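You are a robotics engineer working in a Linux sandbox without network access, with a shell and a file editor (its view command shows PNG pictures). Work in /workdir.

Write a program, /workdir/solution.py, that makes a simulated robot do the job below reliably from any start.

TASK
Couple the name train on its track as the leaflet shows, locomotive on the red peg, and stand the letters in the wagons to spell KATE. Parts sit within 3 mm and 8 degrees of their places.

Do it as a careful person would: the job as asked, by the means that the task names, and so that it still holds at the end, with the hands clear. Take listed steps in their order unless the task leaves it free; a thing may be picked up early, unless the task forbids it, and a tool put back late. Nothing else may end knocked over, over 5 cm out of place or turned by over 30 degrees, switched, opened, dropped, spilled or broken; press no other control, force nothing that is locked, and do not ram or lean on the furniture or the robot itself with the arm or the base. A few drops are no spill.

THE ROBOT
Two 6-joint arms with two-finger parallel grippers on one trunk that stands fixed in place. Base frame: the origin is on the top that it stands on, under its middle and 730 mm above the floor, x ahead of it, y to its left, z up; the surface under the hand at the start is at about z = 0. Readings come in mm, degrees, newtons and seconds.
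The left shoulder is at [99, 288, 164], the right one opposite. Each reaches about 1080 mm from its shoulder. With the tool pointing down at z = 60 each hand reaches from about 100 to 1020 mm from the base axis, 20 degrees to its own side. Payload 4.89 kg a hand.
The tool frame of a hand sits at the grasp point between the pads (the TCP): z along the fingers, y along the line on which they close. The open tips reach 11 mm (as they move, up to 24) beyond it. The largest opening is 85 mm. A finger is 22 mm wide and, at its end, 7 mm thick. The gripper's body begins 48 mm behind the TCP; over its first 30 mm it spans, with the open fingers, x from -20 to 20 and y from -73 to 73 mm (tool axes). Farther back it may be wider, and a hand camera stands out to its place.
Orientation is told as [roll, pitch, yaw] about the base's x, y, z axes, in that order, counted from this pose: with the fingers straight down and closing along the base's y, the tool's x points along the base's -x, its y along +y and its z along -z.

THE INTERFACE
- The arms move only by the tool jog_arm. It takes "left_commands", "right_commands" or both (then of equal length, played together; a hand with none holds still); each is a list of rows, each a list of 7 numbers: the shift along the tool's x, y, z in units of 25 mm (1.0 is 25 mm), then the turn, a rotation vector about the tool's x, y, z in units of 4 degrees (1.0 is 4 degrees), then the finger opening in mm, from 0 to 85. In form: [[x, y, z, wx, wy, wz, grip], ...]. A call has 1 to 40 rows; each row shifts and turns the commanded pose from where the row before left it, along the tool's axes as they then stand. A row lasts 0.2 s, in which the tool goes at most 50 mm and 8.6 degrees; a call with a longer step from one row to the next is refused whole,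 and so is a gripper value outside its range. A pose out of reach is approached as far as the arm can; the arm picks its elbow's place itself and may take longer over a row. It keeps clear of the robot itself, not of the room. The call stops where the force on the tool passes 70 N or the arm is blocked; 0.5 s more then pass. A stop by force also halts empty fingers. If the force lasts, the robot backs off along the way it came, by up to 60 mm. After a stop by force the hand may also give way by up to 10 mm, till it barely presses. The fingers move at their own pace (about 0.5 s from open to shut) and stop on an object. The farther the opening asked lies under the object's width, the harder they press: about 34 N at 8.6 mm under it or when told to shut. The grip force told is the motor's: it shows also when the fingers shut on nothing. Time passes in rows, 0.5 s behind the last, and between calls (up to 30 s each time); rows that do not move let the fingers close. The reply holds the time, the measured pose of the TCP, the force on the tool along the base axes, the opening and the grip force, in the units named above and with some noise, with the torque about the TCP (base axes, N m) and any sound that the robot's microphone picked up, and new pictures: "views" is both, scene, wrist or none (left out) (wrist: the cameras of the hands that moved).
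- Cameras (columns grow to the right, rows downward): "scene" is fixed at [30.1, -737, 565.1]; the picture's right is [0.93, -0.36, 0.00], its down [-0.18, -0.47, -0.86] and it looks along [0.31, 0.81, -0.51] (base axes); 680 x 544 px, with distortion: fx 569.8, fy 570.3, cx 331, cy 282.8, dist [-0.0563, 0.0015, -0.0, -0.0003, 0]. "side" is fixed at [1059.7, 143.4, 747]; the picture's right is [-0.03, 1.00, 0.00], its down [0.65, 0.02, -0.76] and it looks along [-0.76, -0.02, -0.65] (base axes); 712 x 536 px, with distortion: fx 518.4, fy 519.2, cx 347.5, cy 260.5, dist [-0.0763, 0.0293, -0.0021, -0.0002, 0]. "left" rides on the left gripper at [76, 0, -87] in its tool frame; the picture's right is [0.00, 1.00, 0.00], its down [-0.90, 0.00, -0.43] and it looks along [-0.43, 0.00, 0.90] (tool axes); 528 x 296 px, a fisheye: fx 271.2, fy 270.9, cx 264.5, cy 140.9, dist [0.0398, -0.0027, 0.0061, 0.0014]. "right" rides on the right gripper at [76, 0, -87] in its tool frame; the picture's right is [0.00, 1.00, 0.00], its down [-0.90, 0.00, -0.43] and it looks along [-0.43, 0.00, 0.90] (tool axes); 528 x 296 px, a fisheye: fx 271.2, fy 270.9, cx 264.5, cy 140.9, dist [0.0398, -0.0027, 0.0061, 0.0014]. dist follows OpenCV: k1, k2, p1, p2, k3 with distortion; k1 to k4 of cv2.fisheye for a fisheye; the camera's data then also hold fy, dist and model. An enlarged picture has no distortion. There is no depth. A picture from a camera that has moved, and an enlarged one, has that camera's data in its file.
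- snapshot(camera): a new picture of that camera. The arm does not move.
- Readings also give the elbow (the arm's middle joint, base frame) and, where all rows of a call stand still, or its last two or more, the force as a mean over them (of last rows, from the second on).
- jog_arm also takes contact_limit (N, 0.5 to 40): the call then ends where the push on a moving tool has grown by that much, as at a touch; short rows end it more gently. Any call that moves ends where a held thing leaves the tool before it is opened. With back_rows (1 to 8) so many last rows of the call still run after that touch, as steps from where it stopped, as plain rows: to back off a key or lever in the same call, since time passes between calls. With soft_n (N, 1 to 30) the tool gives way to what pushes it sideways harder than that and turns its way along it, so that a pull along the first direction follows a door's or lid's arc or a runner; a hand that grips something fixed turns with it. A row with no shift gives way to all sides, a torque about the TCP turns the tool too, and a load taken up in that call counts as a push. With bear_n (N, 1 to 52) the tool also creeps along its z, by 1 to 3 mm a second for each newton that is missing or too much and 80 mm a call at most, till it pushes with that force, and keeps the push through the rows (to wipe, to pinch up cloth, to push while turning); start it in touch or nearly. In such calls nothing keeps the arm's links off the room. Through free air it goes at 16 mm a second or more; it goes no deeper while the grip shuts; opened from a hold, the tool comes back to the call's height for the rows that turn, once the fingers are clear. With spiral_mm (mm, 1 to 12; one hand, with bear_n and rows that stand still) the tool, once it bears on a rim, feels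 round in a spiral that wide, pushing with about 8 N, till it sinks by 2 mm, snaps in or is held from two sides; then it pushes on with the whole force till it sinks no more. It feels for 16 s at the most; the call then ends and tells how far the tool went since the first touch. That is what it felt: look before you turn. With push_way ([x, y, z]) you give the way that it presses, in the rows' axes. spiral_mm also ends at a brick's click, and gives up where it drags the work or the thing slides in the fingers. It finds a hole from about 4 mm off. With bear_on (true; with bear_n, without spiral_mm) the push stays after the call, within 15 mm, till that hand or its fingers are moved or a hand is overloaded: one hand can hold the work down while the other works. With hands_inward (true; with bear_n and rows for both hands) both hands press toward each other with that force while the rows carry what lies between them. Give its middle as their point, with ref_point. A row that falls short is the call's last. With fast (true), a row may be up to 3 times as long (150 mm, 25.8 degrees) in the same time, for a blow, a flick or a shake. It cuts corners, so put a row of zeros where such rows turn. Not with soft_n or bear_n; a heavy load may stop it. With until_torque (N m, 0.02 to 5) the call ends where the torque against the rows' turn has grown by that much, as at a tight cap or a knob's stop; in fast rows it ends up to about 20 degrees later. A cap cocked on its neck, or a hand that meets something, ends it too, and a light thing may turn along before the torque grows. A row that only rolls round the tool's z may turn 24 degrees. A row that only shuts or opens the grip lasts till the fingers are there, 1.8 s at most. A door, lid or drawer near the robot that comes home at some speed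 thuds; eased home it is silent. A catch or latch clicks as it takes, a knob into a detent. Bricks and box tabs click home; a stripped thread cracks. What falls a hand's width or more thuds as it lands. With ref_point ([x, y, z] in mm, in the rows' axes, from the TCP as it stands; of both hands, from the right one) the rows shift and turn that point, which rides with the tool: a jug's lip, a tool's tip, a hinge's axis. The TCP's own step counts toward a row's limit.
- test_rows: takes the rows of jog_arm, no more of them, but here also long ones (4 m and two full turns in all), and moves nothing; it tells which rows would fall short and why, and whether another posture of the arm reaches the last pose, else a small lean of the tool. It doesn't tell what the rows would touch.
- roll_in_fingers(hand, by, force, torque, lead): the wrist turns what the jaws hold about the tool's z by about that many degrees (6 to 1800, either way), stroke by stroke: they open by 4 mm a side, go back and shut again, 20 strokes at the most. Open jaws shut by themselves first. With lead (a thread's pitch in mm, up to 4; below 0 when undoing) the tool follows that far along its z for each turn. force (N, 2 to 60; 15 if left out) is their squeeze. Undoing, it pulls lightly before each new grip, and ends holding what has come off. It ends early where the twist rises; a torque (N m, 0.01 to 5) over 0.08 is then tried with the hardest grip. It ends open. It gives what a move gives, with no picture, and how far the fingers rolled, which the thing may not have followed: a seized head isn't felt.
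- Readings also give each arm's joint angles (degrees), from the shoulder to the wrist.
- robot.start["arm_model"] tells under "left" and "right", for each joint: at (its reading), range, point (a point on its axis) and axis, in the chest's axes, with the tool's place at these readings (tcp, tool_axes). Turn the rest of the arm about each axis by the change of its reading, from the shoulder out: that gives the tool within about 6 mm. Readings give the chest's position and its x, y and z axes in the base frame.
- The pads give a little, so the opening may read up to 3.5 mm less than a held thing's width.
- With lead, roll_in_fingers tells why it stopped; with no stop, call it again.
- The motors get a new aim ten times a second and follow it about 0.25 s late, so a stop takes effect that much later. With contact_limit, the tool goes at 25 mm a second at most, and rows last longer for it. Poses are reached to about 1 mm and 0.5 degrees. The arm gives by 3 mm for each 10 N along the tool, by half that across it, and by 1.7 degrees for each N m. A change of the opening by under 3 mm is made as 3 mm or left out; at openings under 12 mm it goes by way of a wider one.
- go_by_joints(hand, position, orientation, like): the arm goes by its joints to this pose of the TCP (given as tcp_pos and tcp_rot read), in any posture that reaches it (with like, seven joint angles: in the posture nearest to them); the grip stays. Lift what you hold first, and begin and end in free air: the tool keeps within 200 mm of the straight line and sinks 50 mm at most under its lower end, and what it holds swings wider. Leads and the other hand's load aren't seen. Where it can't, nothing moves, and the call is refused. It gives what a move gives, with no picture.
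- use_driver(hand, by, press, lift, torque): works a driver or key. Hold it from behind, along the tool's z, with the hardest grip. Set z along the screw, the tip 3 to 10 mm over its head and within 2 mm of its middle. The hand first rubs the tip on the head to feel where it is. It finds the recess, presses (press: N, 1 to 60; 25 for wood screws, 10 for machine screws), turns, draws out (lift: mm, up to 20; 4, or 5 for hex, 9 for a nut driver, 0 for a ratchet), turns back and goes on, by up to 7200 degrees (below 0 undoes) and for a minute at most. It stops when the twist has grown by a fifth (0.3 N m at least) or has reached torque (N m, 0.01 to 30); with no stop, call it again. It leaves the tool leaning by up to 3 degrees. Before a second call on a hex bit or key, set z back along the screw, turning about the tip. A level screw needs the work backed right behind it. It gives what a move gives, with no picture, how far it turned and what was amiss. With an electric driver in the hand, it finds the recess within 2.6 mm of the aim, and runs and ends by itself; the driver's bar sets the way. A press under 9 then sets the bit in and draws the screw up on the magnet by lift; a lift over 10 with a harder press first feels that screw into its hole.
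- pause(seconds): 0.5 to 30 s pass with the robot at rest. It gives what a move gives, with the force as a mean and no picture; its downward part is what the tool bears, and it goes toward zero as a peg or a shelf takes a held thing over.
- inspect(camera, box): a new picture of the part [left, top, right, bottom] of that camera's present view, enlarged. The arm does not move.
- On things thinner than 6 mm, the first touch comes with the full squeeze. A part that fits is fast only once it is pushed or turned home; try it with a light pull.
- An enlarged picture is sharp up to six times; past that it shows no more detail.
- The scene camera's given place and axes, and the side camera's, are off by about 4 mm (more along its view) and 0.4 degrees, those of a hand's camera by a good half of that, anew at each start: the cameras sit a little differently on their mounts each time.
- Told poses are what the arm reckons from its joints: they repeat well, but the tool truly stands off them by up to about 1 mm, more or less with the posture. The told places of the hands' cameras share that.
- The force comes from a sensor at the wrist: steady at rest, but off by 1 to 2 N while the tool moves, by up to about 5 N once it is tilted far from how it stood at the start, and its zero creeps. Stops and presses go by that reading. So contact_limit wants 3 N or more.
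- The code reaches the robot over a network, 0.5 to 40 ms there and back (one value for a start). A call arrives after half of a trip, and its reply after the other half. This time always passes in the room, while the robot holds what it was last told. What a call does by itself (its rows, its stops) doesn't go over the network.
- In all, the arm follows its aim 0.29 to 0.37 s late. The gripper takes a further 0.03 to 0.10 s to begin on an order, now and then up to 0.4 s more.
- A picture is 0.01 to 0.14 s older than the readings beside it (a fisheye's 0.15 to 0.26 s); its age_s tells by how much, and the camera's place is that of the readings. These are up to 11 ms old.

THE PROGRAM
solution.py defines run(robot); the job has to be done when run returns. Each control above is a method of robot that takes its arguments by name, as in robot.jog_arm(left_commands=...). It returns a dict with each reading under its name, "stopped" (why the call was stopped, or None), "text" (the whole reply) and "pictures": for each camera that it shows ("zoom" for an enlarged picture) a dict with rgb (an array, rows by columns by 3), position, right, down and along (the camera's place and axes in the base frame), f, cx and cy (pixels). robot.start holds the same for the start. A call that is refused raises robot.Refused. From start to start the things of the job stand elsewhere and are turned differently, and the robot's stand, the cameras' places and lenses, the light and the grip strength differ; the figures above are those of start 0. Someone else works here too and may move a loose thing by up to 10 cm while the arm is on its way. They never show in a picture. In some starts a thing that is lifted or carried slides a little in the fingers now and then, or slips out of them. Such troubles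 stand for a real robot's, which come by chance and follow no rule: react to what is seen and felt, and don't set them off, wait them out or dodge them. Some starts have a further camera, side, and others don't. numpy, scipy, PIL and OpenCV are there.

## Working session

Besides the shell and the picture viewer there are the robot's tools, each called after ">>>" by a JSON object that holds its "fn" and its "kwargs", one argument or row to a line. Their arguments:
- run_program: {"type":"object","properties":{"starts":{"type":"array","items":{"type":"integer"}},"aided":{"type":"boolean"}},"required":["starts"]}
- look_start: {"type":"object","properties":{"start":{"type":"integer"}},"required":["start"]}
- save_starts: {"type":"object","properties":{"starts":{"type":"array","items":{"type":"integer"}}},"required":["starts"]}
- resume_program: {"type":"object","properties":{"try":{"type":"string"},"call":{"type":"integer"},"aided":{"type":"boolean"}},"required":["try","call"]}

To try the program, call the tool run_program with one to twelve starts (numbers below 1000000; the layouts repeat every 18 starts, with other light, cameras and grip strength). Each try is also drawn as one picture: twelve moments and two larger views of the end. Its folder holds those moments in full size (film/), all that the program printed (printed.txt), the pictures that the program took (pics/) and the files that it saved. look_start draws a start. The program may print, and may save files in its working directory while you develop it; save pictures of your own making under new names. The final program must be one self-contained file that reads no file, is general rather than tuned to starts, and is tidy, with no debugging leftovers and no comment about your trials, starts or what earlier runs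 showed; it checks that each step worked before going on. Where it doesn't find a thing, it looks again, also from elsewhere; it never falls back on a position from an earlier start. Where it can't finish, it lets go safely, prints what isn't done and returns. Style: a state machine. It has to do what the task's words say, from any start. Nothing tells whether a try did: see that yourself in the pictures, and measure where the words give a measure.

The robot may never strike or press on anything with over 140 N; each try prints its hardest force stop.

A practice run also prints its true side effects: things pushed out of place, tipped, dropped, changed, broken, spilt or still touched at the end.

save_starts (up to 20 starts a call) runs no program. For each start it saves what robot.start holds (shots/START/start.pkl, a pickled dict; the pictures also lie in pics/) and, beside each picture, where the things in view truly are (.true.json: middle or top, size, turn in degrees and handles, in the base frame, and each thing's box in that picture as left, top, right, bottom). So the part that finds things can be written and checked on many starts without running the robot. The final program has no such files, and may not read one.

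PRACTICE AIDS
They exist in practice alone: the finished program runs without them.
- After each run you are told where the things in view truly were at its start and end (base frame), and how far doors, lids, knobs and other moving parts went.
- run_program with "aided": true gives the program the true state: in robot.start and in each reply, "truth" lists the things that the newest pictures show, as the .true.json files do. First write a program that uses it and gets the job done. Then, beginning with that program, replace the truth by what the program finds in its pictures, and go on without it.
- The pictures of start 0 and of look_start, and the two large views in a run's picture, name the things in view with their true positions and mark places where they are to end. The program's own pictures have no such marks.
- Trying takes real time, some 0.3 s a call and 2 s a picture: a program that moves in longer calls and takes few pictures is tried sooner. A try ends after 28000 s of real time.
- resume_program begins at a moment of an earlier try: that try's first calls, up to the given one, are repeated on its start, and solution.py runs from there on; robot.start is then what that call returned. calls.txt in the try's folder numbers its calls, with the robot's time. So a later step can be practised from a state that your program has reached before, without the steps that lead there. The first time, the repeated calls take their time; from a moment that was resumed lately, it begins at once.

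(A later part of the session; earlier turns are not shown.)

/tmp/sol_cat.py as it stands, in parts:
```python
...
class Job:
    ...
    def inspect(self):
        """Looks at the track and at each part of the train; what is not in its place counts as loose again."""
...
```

View /workdir/dev/a.png

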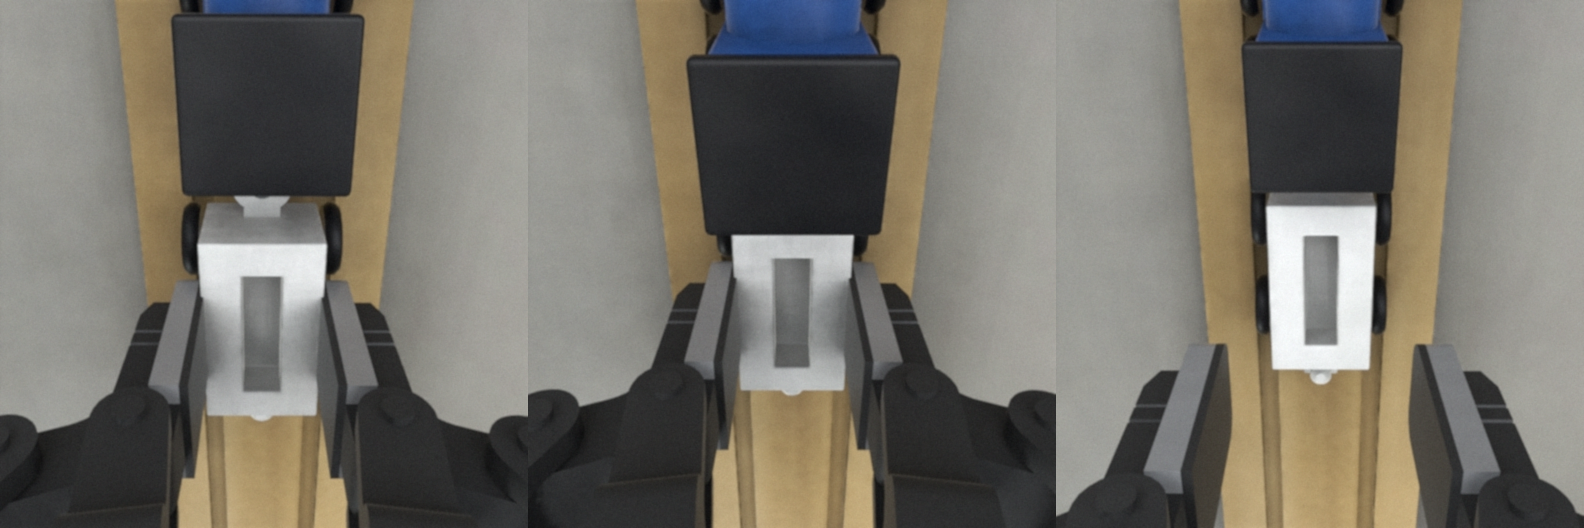

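```bash
cd /workdir && sed -n 130,139p runs/019_start96/calls.txt; cp solution.py /tmp/solution_019.py; cat > solution.py <<'EOF'
import numpy as np, cv2
def run(robot):
    s = robot.start
    print(s['text'][:600])
    ims = []
    def shot(name):
        r = robot.inspect(camera='scene', box=BOX)
        im = r['pictures']['zoom']['rgb'][:, :, ::-1].copy(); im = cv2.resize(im, (400, 400)); cv2.putText(im, name, (5, 25), 0, 0.8, (0, 255, 0), 2); ims.append(im)
    def move(dx, dz, grip=0.0, n=3):
        r = robot.jog_arm(right_commands=[[dx / 25 / n, 0, -dz / 25 / n, 0, 0, 0, grip]] * n + [[0, 0, 0, 0, 0, 0, grip]] * 3)
        print(dx, dz, r['right_tcp_pos'], r['right_ft_force'], r['stopped'])
    p = robot.snapshot(camera='scene')['pictures']['scene']
    loc = np.array([p['right'], p['down'], p['along']]) @ (np.array([345, 185, 40.]) - p['position'])
    u, v = p['f'] * loc[:2] / loc[2] + (p['cx'], p['cy'])
    BOX = [int(u - 45), int(v - 45), int(u + 45), int(v + 45)]
    def hand(name):
        r = robot.inspect(camera='right', box=[184, 10, 344, 170])
        im = cv2.resize(r['pictures']['zoom']['rgb'][:, :, ::-1], (400, 400)); cv2.putText(im, name, (5, 25), 0, 0.8, (0, 255, 0), 2); ims.append(im)
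    hand('down')
    move(0, 1); hand('up 1')
    move(1, 0); hand('fwd 1')
    move(-2, 0); hand('back 1')
    move(1, 0); hand('mid')
    move(0, 4); hand('up 5')
    move(0, 8); hand('up 13')
    move(0, -13, n=10); hand('down')
    cv2.imwrite('seq.png', np.vstack([np.hstack(ims[:4]), np.hstack(ims[4:])]))
EOF
```

```text
130 281.9 s jog_arm
131 281.9 s inspect
132 283.8 s jog_arm
133 283.8 s inspect
134 287.7 s jog_arm
135 287.7 s inspect
136 289.6 s jog_arm
137 292.8 s jog_arm
138 292.9 s inspect
139 293.2 s test_rows
```

>>> {"fn": "resume_program", "kwargs": {
  "try": "019_start96",
  "call": 135
}}

```text
start 96: the program ran to its end; ended at 302 s after 16 calls; force stops 0; side effects: train wagon1 is still touched; picture: runs/020_start96/film.png
truly, at the start (base frame, mm): train track middle [356.0, 85.0, 17.0], turned -84.0 degrees; toy locomotive middle [467.0, 521.0, 41.0], turned 129.0 degrees; toy wagon middle [214.0, 182.0, 15.0], turned 152.0 degrees; toy wagon middle [240.0, 432.0, 20.0], turned -87.0 degrees; toy wagon middle [307.0, 504.0, 27.0], turned -97.0 degrees; toy wagon middle [433.0, 378.0, 27.0], turned 128.0 degrees; purple letter middle [450.0, -215.0, 30.0], turned -90.0 degrees; red letter middle [375.0, -215.0, 30.0], turned -90.0 degrees; green letter middle [375.0, -315.0, 30.0], turned -90.0 degrees; yellow letter middle [300.0, -315.0, 30.0], turned -90.0 degrees; pink letter middle [450.0, -315.0, 30.0], turned -90.0 degrees; name train leaflet middle [620.0, 58.0, 133.0], turned -91.0 degrees; letter board middle [370.0, -265.0, 6.0], turned -90.0 degrees; teal letter middle [300.0, -215.0, 30.0], turned -90.0 degrees
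truly, at the end (base frame, mm): train track middle [356.0, 85.0, 17.0], turned -84.0 degrees; toy locomotive middle [345.0, 208.0, 42.0], turned -84.0 degrees; toy wagon middle [351.0, 138.0, 26.0], turned -85.0 degrees; toy wagon middle [240.0, 432.0, 20.0], turned -87.0 degrees; toy wagon middle [307.0, 504.0, 27.0], turned -97.0 degrees; toy wagon middle [433.0, 378.0, 27.0], turned 128.0 degrees; purple letter middle [450.0, -215.0, 30.0], turned -90.0 degrees; red letter middle [375.0, -215.0, 30.0], turned -90.0 degrees; green letter middle [375.0, -315.0, 30.0], turned -90.0 degrees; yellow letter middle [300.0, -315.0, 30.0], turned -90.0 degrees; name train leaflet middle [620.0, 58.0, 133.0], turned -91.0 degrees; wagon board middle [395.0, 434.0, 6.0], turned -76.0 degrees; teal letter middle [300.0, -215.0, 30.0], turned -90.0 degrees; letter board middle [370.0, -265.0, 6.0], turned -90.0 degrees; gear board middle [470.0, 490.0, -186.0], turned -90.0 degrees
1.85 times; it has an f, cx and cy of its own
0 1 [351.3, 136.8, 54.4] [-0.4, -0.2, 3.0] None
1 0 [351.1, 137.2, 54.3] [-1.0, -3.5, 3.9] None
-2 0 [351.4, 136.2, 54.4] [-1.2, 1.5, 3.2] None
1 0 [351.4, 136.3, 54.4] [-0.4, 0.3, 3.0] None
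0 4 [351.2, 136.0, 57.4] [-0.1, 0.4, -0.5] None
0 8 [351.3, 136.1, 65.7] [-0.1, 0.3, 0.0] None
0 -13 [351.2, 136.0, 54.3] [-0.4, -0.4, 3.3] None
```

```bash
cd /workdir && wc -l src/* && cat dev/build.sh && cat src/f_job*
```

```text
  251 src/a_geometry.py
  131 src/b_parts.py
  287 src/c_vision.py
  353 src/d_arm.py
  410 src/e_cell.py
  421 src/f_job.py
 1853 total
#!/bin/sh
cd /workdir && cat src/a_geometry.py src/b_parts.py src/c_vision.py src/d_arm.py src/e_cell.py src/f_job.py "$@" > solution.py && python3 -c "import solution" && wc -l solution.py


# --------------------------------------------------------------------------------------- job

MOST_STATES = 500
MOST_SECONDS = 3000
TRIES_PER_STEP = 20
SEARCHES_PER_STEP = 3
GRIPPED = [0.8, 0.5, 2, 1.2, 1, 1]
TWISTED = [6, 0.5, 6, 3, 12, 1.5]
LOWERINGS = [((0, 0), 9), ((0, 0), 14), ((1, 0), 14), ((-1, 0), 14), ((0, 0.9), 14), ((0, -0.9), 14)]


class Job:
    """The state machine. Each state is a method that returns the next one."""

    def __init__(self, robot):
        self.robot, self.place = robot, Workplace(robot)
        self.step = self.part = self.plan = None
        self.origin = self.last_seen = self.reading = None
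        self.tries, self.searches = Counter(), Counter()
        self.tried, self.handled, self.troubles = [], {}, {}
        self.setbacks, self.inspected = 0, False

    @property
    def train(self):
        return self.place.train

    def run(self):
        state = self.begin
        for _ in range(MOST_STATES):
            try:
                state = state()
            except (Mishap, self.robot.Refused) as mishap:
                self.troubles[self.step] = str(mishap)
                state = self.begin if self.step is None else self.recover
            if not state:
                return
        self.finish()

    def start_over(self, trouble):
        """Notes why this try at the part came to nothing."""
        self.troubles[self.step] = trouble
        self.tried.append((self.part.middle, None))
        return self.choose

    # Getting to know the table

    def begin(self):
        """Lifts the hands above all that stands on the table."""
        self.tries[None] += 1
        if self.tries[None] > SEARCHES_PER_STEP:
            return self.finish
        for hand in self.place.hands:
            hand.follow(line(hand.aim, shifted(hand.aim, max(0.0, 400 - hand.aim[2, 3]) * Z)))
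        return self.survey if self.place.leaflet else self.find_leaflet

    def find_leaflet(self):
        """Finds the leaflet's stand, which the arms have to keep clear of."""
        best = Thing('leaflet', None)
        for y, slant in ((0, 40), (-120, 32), (120, 32), (-300, 36), (300, 36)):
            view = self.place.look(np.array([590.0, y, 110]), 330, 600, slant, (180, 165, 195))
            if view:
                poses = [pose((x, y + aside, 0), turn(Z, yaw))
                         for x in range(400, 651, 30) for aside in range(-200, 201, 50) for yaw in range(-120, -55, 5)]
                best = best_of([best, view.find(Thing('leaflet', None), poses, 30, LEVEL)])
            if best.merit > 0.6:
                break
        self.place.leaflet = best if best.merit > 0.3 else None
        return self.survey

    def survey(self):
        """Looks over the table for the parts and the track."""
        views = (self.place.overlook(spot, 18) for spot in FIRST_VIEWS)
        track = best_of(track for view in views if view for track in view.discover('track'))
        if not track:
            return self.find_track
        self.place.train = Train(track)
        return self.calibrate

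    def find_track(self):
        """Looks for the track all over the table; what is on it is taken to have moved with it."""
        for spot in views_round(self.train.track.landmark if self.train else np.array(FIRST_VIEWS[0])):
            view = self.place.overlook(spot, 28)
            track = view and best_of(view.discover('track'))
            if track:
                self.place.train = self.train or Train(track)
                self.train.move_to(track.pose)
                self.place.loose = list(filter(self.place.is_loose, self.place.loose))
                return self.calibrate
        raise Mishap('the track was not found')

    def calibrate(self):
        """Has each hand look at the red peg from four sides, to learn how its camera sits."""
        track, found = self.train.track, False
        for hand in self.place.hands[::-1]:
            views = (self.look_at_peg(bearing + np.array([-20, 0, 20]), [hand]) for bearing in (0, 90, 180, 270))
            looks = [(view.camera, self.train.measure_track(view)) for view in views if view]
            least = max([0.45] + [0.75 * seen.merit for _, seen in looks])
            if looks := [(camera, seen) for camera, seen in looks if seen.merit > least]:
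                self.train.move_to(hand.calibrate(track, looks))
                self.train.anchor, found = track.pose, True
        if not found:
            raise Mishap('the track is not where it was')
        return self.inspect if self.train.parts else self.find_boards

    def find_boards(self):
        """Finds the boards that the parts are laid out on, since a finger must not come down on one."""
        self.place.boards = []
        for spot in BOARD_VIEWS:
            view = self.place.look(spot, 330, 600, 15)
            poses = [pose(spot + aside, turn(Z, yaw)) for aside in box((-90, 0, 90), (-90, 0, 90), (0,)) for yaw in range(45, 135, 3)]
            if view and (board := view.find(Thing('board', None), poses, 50, LEVEL)).merit > GOOD_ENOUGH:
                # It counts as a little lower than it is, so that the fingers may come close to its top.
                self.place.boards.append(Thing('board', shifted(board.pose, -3 * Z)))
        return self.choose

    def look_at_peg(self, bearings=ALL_ROUND, hands=None):
        return self.place.look(apply(self.train.track.pose, (TRACK_PEG + 25, 0, 14)), 70, 230, 24, bearings, hands)

    # Fetching a part

    def choose(self):
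        """Takes up the first step that is not done, with the likeliest part for it or with one that is in its way."""
        if self.place.loads:
            return self.resume
        steps = [step for step in range(len(STEPS)) if self.train.is_ready_for(step)
                 and self.tries[step] < TRIES_PER_STEP and self.searches[step] < SEARCHES_PER_STEP]
        if not steps or self.place.time > MOST_SECONDS:
            return self.finish if self.inspected else self.inspect
        self.step = steps[0]
        self.tries[self.step] += 1
        self.part = min(self.candidates(), key=self.awkwardness, default=None)
        if not self.part:
            return self.search
        if not self.seems_home():
            self.part = self.place.topmost(self.in_the_way() or self.part)
        return self.examine

    def in_the_way(self):
        """Another loose part that lies in the place of this step, if there is one."""
        place = Thing(STEPS[self.step], self.train.goal(self.step)).balls
        return next((thing for thing in self.place.loose_parts if thing is not self.part and thing.room_to(place) < 1), None)

    def candidates(self):
        return [thing for thing in self.place.loose if thing.kind == STEPS[self.step]]

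    def awkwardness(self, part):
        failures = sum(np.linalg.norm(middle - part.middle) < 15 for middle, _ in self.tried)
        distance = np.linalg.norm(part.middle - self.train.goal(self.step)[:3, 3])
        return distance + 200 * failures + 1500 * max(0, 0.55 - part.merit)

    def search(self):
        """Looks over the table again, beginning where the part was last seen."""
        for spot in views_round(self.train.track.middle if self.last_seen is None else self.last_seen):
            self.place.overlook(spot, 22 + 6 * self.searches[self.step])
            if any(thing.merit > GOOD_ENOUGH for thing in self.candidates()):
                return self.choose
        self.searches[self.step] += 1
        self.troubles[self.step] = 'the part was not found'
        return self.choose

    def examine(self):
        """Looks at the part and its neighbours from near by, if it can from before one of its sides."""
        old, self.last_seen = self.part, self.part.middle
        view = self.place.look(old.middle, 105, 280, 36, old.sides) or self.place.look(old.middle, 105, 330, 20)
        if not view:
            return self.start_over('no hand finds a way to look at the part')
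        self.place.take_note(view, old)
        part = best_of(thing for thing in self.place.loose if thing.kind == old.kind and coincide(thing, old))
        if not part or part.merit < GOOD_ENOUGH:
            return self.start_over('the part is no longer where it was')
        self.part = part
        self.settle_reading()
        return self.accept if self.seems_home() and self.train.shows_home(view, self.step, part) else self.make_plan

    def settle_reading(self):
        """A and T look the same from both sides; they are taken to face the way that K did, or as they were left."""
        part = self.part
        if part.kind == 'K' and self.reading is None:
            self.reading = part.pose
        elif part.kind in TWO_FACED:
            known = self.handled[part.kind].pose if part.kind in self.handled else self.reading
            if known is not None and part.pose[:3, 0] @ known[:3, 0] < 0:
                part.pose = part.half_turned()

    def seems_home(self):
        return self.part.kind == STEPS[self.step] and within(self.train.goal(self.step), self.part.pose, 5, 8)

    def can_go_home(self):
        return self.part.kind == STEPS[self.step] and self.train.is_ready_for(self.step) and not self.in_the_way()

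    def make_plan(self):
        """Finds a hand and a grasp that take the part to its place, else to where it can be taken anew."""
        self.plan = Planner(self.place, self.part, self.tried).plan(self.train.goal(self.step) if self.can_go_home() else None)
        if not self.plan:
            return self.start_over('no hand finds a way to take the part')
        self.tried.append((self.part.middle, self.plan.grasp))
        return self.pick

    def pick(self):
        """Looks once more from just above the part, takes it, and lifts it."""
        hand, grasp, part = self.plan.hand, self.plan.grasp, self.part
        hand.opening = grasp.opening
        if not self.place.travel(hand, backed(part.pose @ grasp.tool, HOVER)):
            return self.start_over('the hand finds no way to the part')
        view = self.place.view(hand, part.middle, 1.3 * part.shape.radius)
        seen = view.find(part, [part.pose, part.half_turned()] if part.kind == 'wagon' else [part.pose], 10, LOOSE / 4, 2)
        if seen.merit < GOOD_ENOUGH or not within(seen.pose, part.pose, 7, 8):
            return self.start_over('the part is no longer where it was')
        joined = view.fit(part, part.spread + ARM_ERROR)
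        part.pose = (joined if joined.merit > seen.merit - 0.06 else seen).pose
        self.origin, self.setbacks, self.inspected = part.pose, 0, False

        tool = part.pose @ grasp.tool
        if not grasp.width:
            return self.drag
        if hand.feel_to(backed(tool, 35), 5) > 2 or hand.feel_to(tool, 2.5) > 2.5:
            raise Mishap('the fingers met something on their way to the part')
        hand.grip(0.0)
        if abs(hand.width - grasp.width) > 4:
            raise Mishap('the fingers did not close on the part as meant')
        hand.take(part, inverse(grasp.tool))
        self.place.loose.remove(part)
        self.handled[part.kind] = part
        short = hand.feel_to(shifted(hand.aim, 14 * (part.pose[:3, 2] if part.tilt < 12 else Z)), 3, 15)
        self.check_load()
        if short > 5:
            self.release(hand)
            return self.start_over('the part did not come free')
        return self.put_in_place if self.plan.stop is None else self.set_down

    def drag(self):
        """Bears on the part with the shut fingers and draws it to where it has more room."""
        hand, part = self.plan.hand, self.part
        tool, shift = part.pose @ self.plan.grasp.tool, (self.plan.stop - part.pose)[:3, 3] * (1, 1, 0)
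        if hand.feel_to(shifted(tool, 6 * Z), 4) > 3:
            raise Mishap('the fingers met something on their way to the part')
        hand.feel_to(shifted(tool, -5 * Z), 1.2, 4)
        hand.follow(line(hand.aim, shifted(hand.aim, shift), 1.5), bear_n=5, push_way=list(-hand.aim[2, :3]))
        part.pose = self.plan.stop
        hand.feel_to(shifted(hand.aim, 30 * Z), 5, 15)
        return self.choose

    # Putting it down

    def has_load(self):
        return bool(self.place.loads) and abs(self.plan.hand.width - self.plan.grasp.width) < 5

    def check_load(self):
        if not self.has_load():
            raise Mishap('the part has left the fingers')

    def sight_load(self, view):
        """Measures how the part sits in the fingers: as it was gripped, or slid down, or twisted."""
        hand, part = self.plan.hand, self.part
        self.check_load()
        axes, gripped = hand.tool[:3, :3], hand.tool @ inverse(self.plan.grasp.tool)
        seen = max((view.fit(part, spread_of(GRIPPED, axes), shifted(gripped, -slide * Z)) for slide in (0, 3.5, 7)),
                   key=lambda thing: thing.merit - 0.015 * gap(thing.pose, part.pose)[0])
        poses = [nudged(gripped, np.r_[depth * axes[:, 2], pitch * axes[:, 1]], part.landmark)
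                 for pitch in range(-30, 31, 6) for depth in (0, 6)]
        twisted = view.find(part, poses, 10, spread_of(TWISTED, axes), 5)
        # A letter in its usual grip is seen edge on, where a wrong pose can match nearly as well.
        if twisted.merit > seen.merit + (0.3 if self.plan.grasp.width < 10 else 0.08):
            seen = twisted
        if seen.merit > GOOD_ENOUGH:
            hand.take(part, inverse(hand.tool) @ seen.pose)

    def sight_joint(self):
        """Measures the held part and its place in one picture."""
        joint = apply(self.train.goal(self.step), (-HITCH[self.part.kind] / 2, 0, 15) if self.part.kind in HITCH else (0, 0, 5))
        view = self.place.view(self.plan.hand, (joint + self.part.middle) / 2, 62)
        self.sight_load(view)
        if not self.train.sight(view, self.step):
            raise Mishap('the train is not where it was')

    def tool_for(self, where, height):
        """The tool pose that holds the part so far above this pose."""
        return shifted(where @ inverse(self.plan.hand.hold), height * Z)

    def tool_over_goal(self, offset, height):
        return self.tool_for(self.train.goal(self.step) @ pose((*offset, 0)), height)

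    def put_in_place(self):
        """Lines the part up over its place and lowers it by feel, until it is seen to be home."""
        hand = self.plan.hand
        behind = (6, 0) if self.part.kind in HITCH else (0, 0)
        if not self.place.travel(hand, self.tool_over_goal(behind, 40)):
            raise Mishap('the hand finds no way to the train')
        self.sight_joint()
        self.line_up(behind, 1)
        for nudge, force in LOWERINGS:
            self.line_up(nudge, 3)
            hand.feel_to(shifted(hand.aim, (self.tool_over_goal(nudge, -1.5) - hand.tool)[2, 3] * Z), 1.2, force)
            self.sight_joint()
            if self.train.is_home(self.step, self.part):
                return self.let_go
            hand.follow(line(hand.aim, shifted(hand.aim, (self.tool_over_goal(nudge, 13) - hand.tool)[2, 3] * Z), 3))
            self.sight_joint()
        raise Mishap('the part does not go into its place')

    def line_up(self, offset, moves):
        """Brings the part to just above its place, looking anew after each move."""
        hand = self.plan.hand
        for _ in range(moves):
            above = self.tool_over_goal(offset, 13)
            if np.linalg.norm((above - hand.tool)[:2, 3]) < 0.55 and within(above, hand.tool, 2, 0.8):
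                return
            if hand.feel_to(above @ inverse(hand.tool) @ hand.aim, 4) > 3:
                raise Mishap('the part met something above its place')
            self.sight_joint()

    def let_go(self):
        """Lets go, and sees that the part stays where it belongs."""
        hand, part = self.plan.hand, self.part
        self.release(hand)
        view = self.place.view(hand, part.middle, 70)
        return self.accept if self.train.shows_home(view, self.step, part) else self.start_over('the part did not stay in its place')

    def accept(self):
        self.place.loose.remove(self.part)
        self.train.parts[self.step] = self.part
        self.tried, self.place.used_eyes, self.last_seen = [], [], None
        return self.choose

    def set_down(self):
        """Puts the part on the table: where it was planned, else on any free spot, else where it came from."""
        hand = self.plan.hand
        others = Planner(self.place, self.part, []).indirect([(0, hand, self.plan.grasp)])
        stops = itertools.chain([] if self.setbacks else [self.plan.stop],
                                (plan.stop for plan in itertools.islice(others, 24)), [self.origin])
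        stop = next((stop for stop in stops if self.place.travel(hand, self.tool_for(stop, BOARD_HEIGHT + 25))), None)
        if stop is None:
            raise Mishap('the hand finds no way to a free spot')
        self.sight_load(self.place.view(hand, self.part.middle, 1.3 * self.part.shape.radius))
        if hand.feel_to(self.tool_for(stop, BOARD_HEIGHT + 5), 4) > 3:
            self.place.avoid(self.part.middle)
            raise Mishap('the part met something above a free spot')
        hand.feel_to(self.tool_for(stop, -3), 1.2, 4)
        self.check_load()
        self.release(hand)
        return self.choose

    def release(self, hand):
        """Opens the fingers a little and draws them back."""
        part, hand.load = hand.load, None
        if part:
            part.merit, self.last_seen = 1.0, part.middle
            self.place.loose.append(part)
        hand.grip(min(max(hand.width + 10, hand.opening), WIDE_OPEN))
        hand.feel_to(backed(hand.aim, 50), 5, 15)

    # Setting things right, and ending

    def recover(self):
        """Frees the hands after a mishap."""
        near_train = fallen = False
        for hand in self.place.hands:
            hand.follow([hand.aim])
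            if hand.tool[2, 3] < 400 and self.train.track.room_to(np.array([[*hand.tool[:2, 3], 10, 50]])) < 0:
                near_train, self.last_seen = True, hand.tool[:3, 3]
            if hand.load and not self.has_load():
                fallen, self.last_seen, hand.load = True, hand.tool[:3, 3], None
            if hand.tool[2, 3] < TRAVEL_HEIGHT + 20:
                if hand.load:
                    hand.feel_to(shifted(hand.aim, 30 * Z), 5, 15)
                else:
                    self.release(hand)
        return self.look_round if near_train or fallen else self.choose

    def look_round(self):
        """Takes note of what lies where the mishap was, and farther off until a fallen part is found."""
        for spot in views_round(self.last_seen)[:5]:
            self.place.overlook(spot, 22)
            things = [*self.place.loose, *self.place.loads, *self.train.parts.values()]
            if sum(thing.kind == self.part.kind and thing.merit > GOOD_ENOUGH for thing in things) >= STEPS.count(self.part.kind):
                break
        return self.inspect if self.train.track.room_to(np.array([[*self.last_seen[:2], 10, 80]])) < 0 else self.choose

    def resume(self):
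        """Goes on with a part that is still in hand: to its place once more, else to a free spot."""
        self.setbacks += 1
        if self.setbacks == 1 and self.plan.stop is None and self.can_go_home():
            return self.put_in_place
        return self.set_down if self.setbacks < 6 else self.finish

    def inspect(self):
        """Looks at the track and at each part of the train; what is not in its place counts as loose again."""
        views = (self.look_at_peg() for _ in range(3))
        if not any(self.train.sight(view, 0) for view in views if view):
            return self.find_track
        for step, part in sorted(self.train.parts.items()):
            views = (self.place.look(part.middle, 70, 260, 35, part.sides) for _ in range(3))
            if step in self.train.parts and not any(self.train.shows_home(view, step, part) for view in views if view):
                self.place.loose += self.train.take_out(step)
                self.troubles[step] = 'the part is not in its place'
        self.inspected = True
        return self.choose

    def finish(self):
        """Puts down what is still held, takes the hands away, and tells what is not done."""
        for hand in sorted(self.place.hands, key=lambda hand: hand.tool[2, 3]):
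            with contextlib.suppress(Mishap, self.robot.Refused):
                if hand.load:
                    hand.feel_to(shifted(hand.aim, -hand.load.corners[:, 2].min() * Z), 2, 5)
                    self.release(hand)
                self.place.park(hand)
        for step, kind in enumerate(STEPS):
            if not self.train or step not in self.train.parts:
                name = f'wagon {step}' if kind == 'wagon' else f'letter {kind}' if kind in WORD else kind
                print(f'Not done: {name}:', self.troubles.get(step if self.train else None, 'an earlier step was not done'))


def views_round(place):
    """This place, then all places from which the table is looked over, the nearest first."""
    return [place[:2], *sorted(FIRST_VIEWS + FURTHER_VIEWS, key=lambda spot: np.linalg.norm(spot - place[:2]))]


def run(robot):
    Job(robot).run()
```

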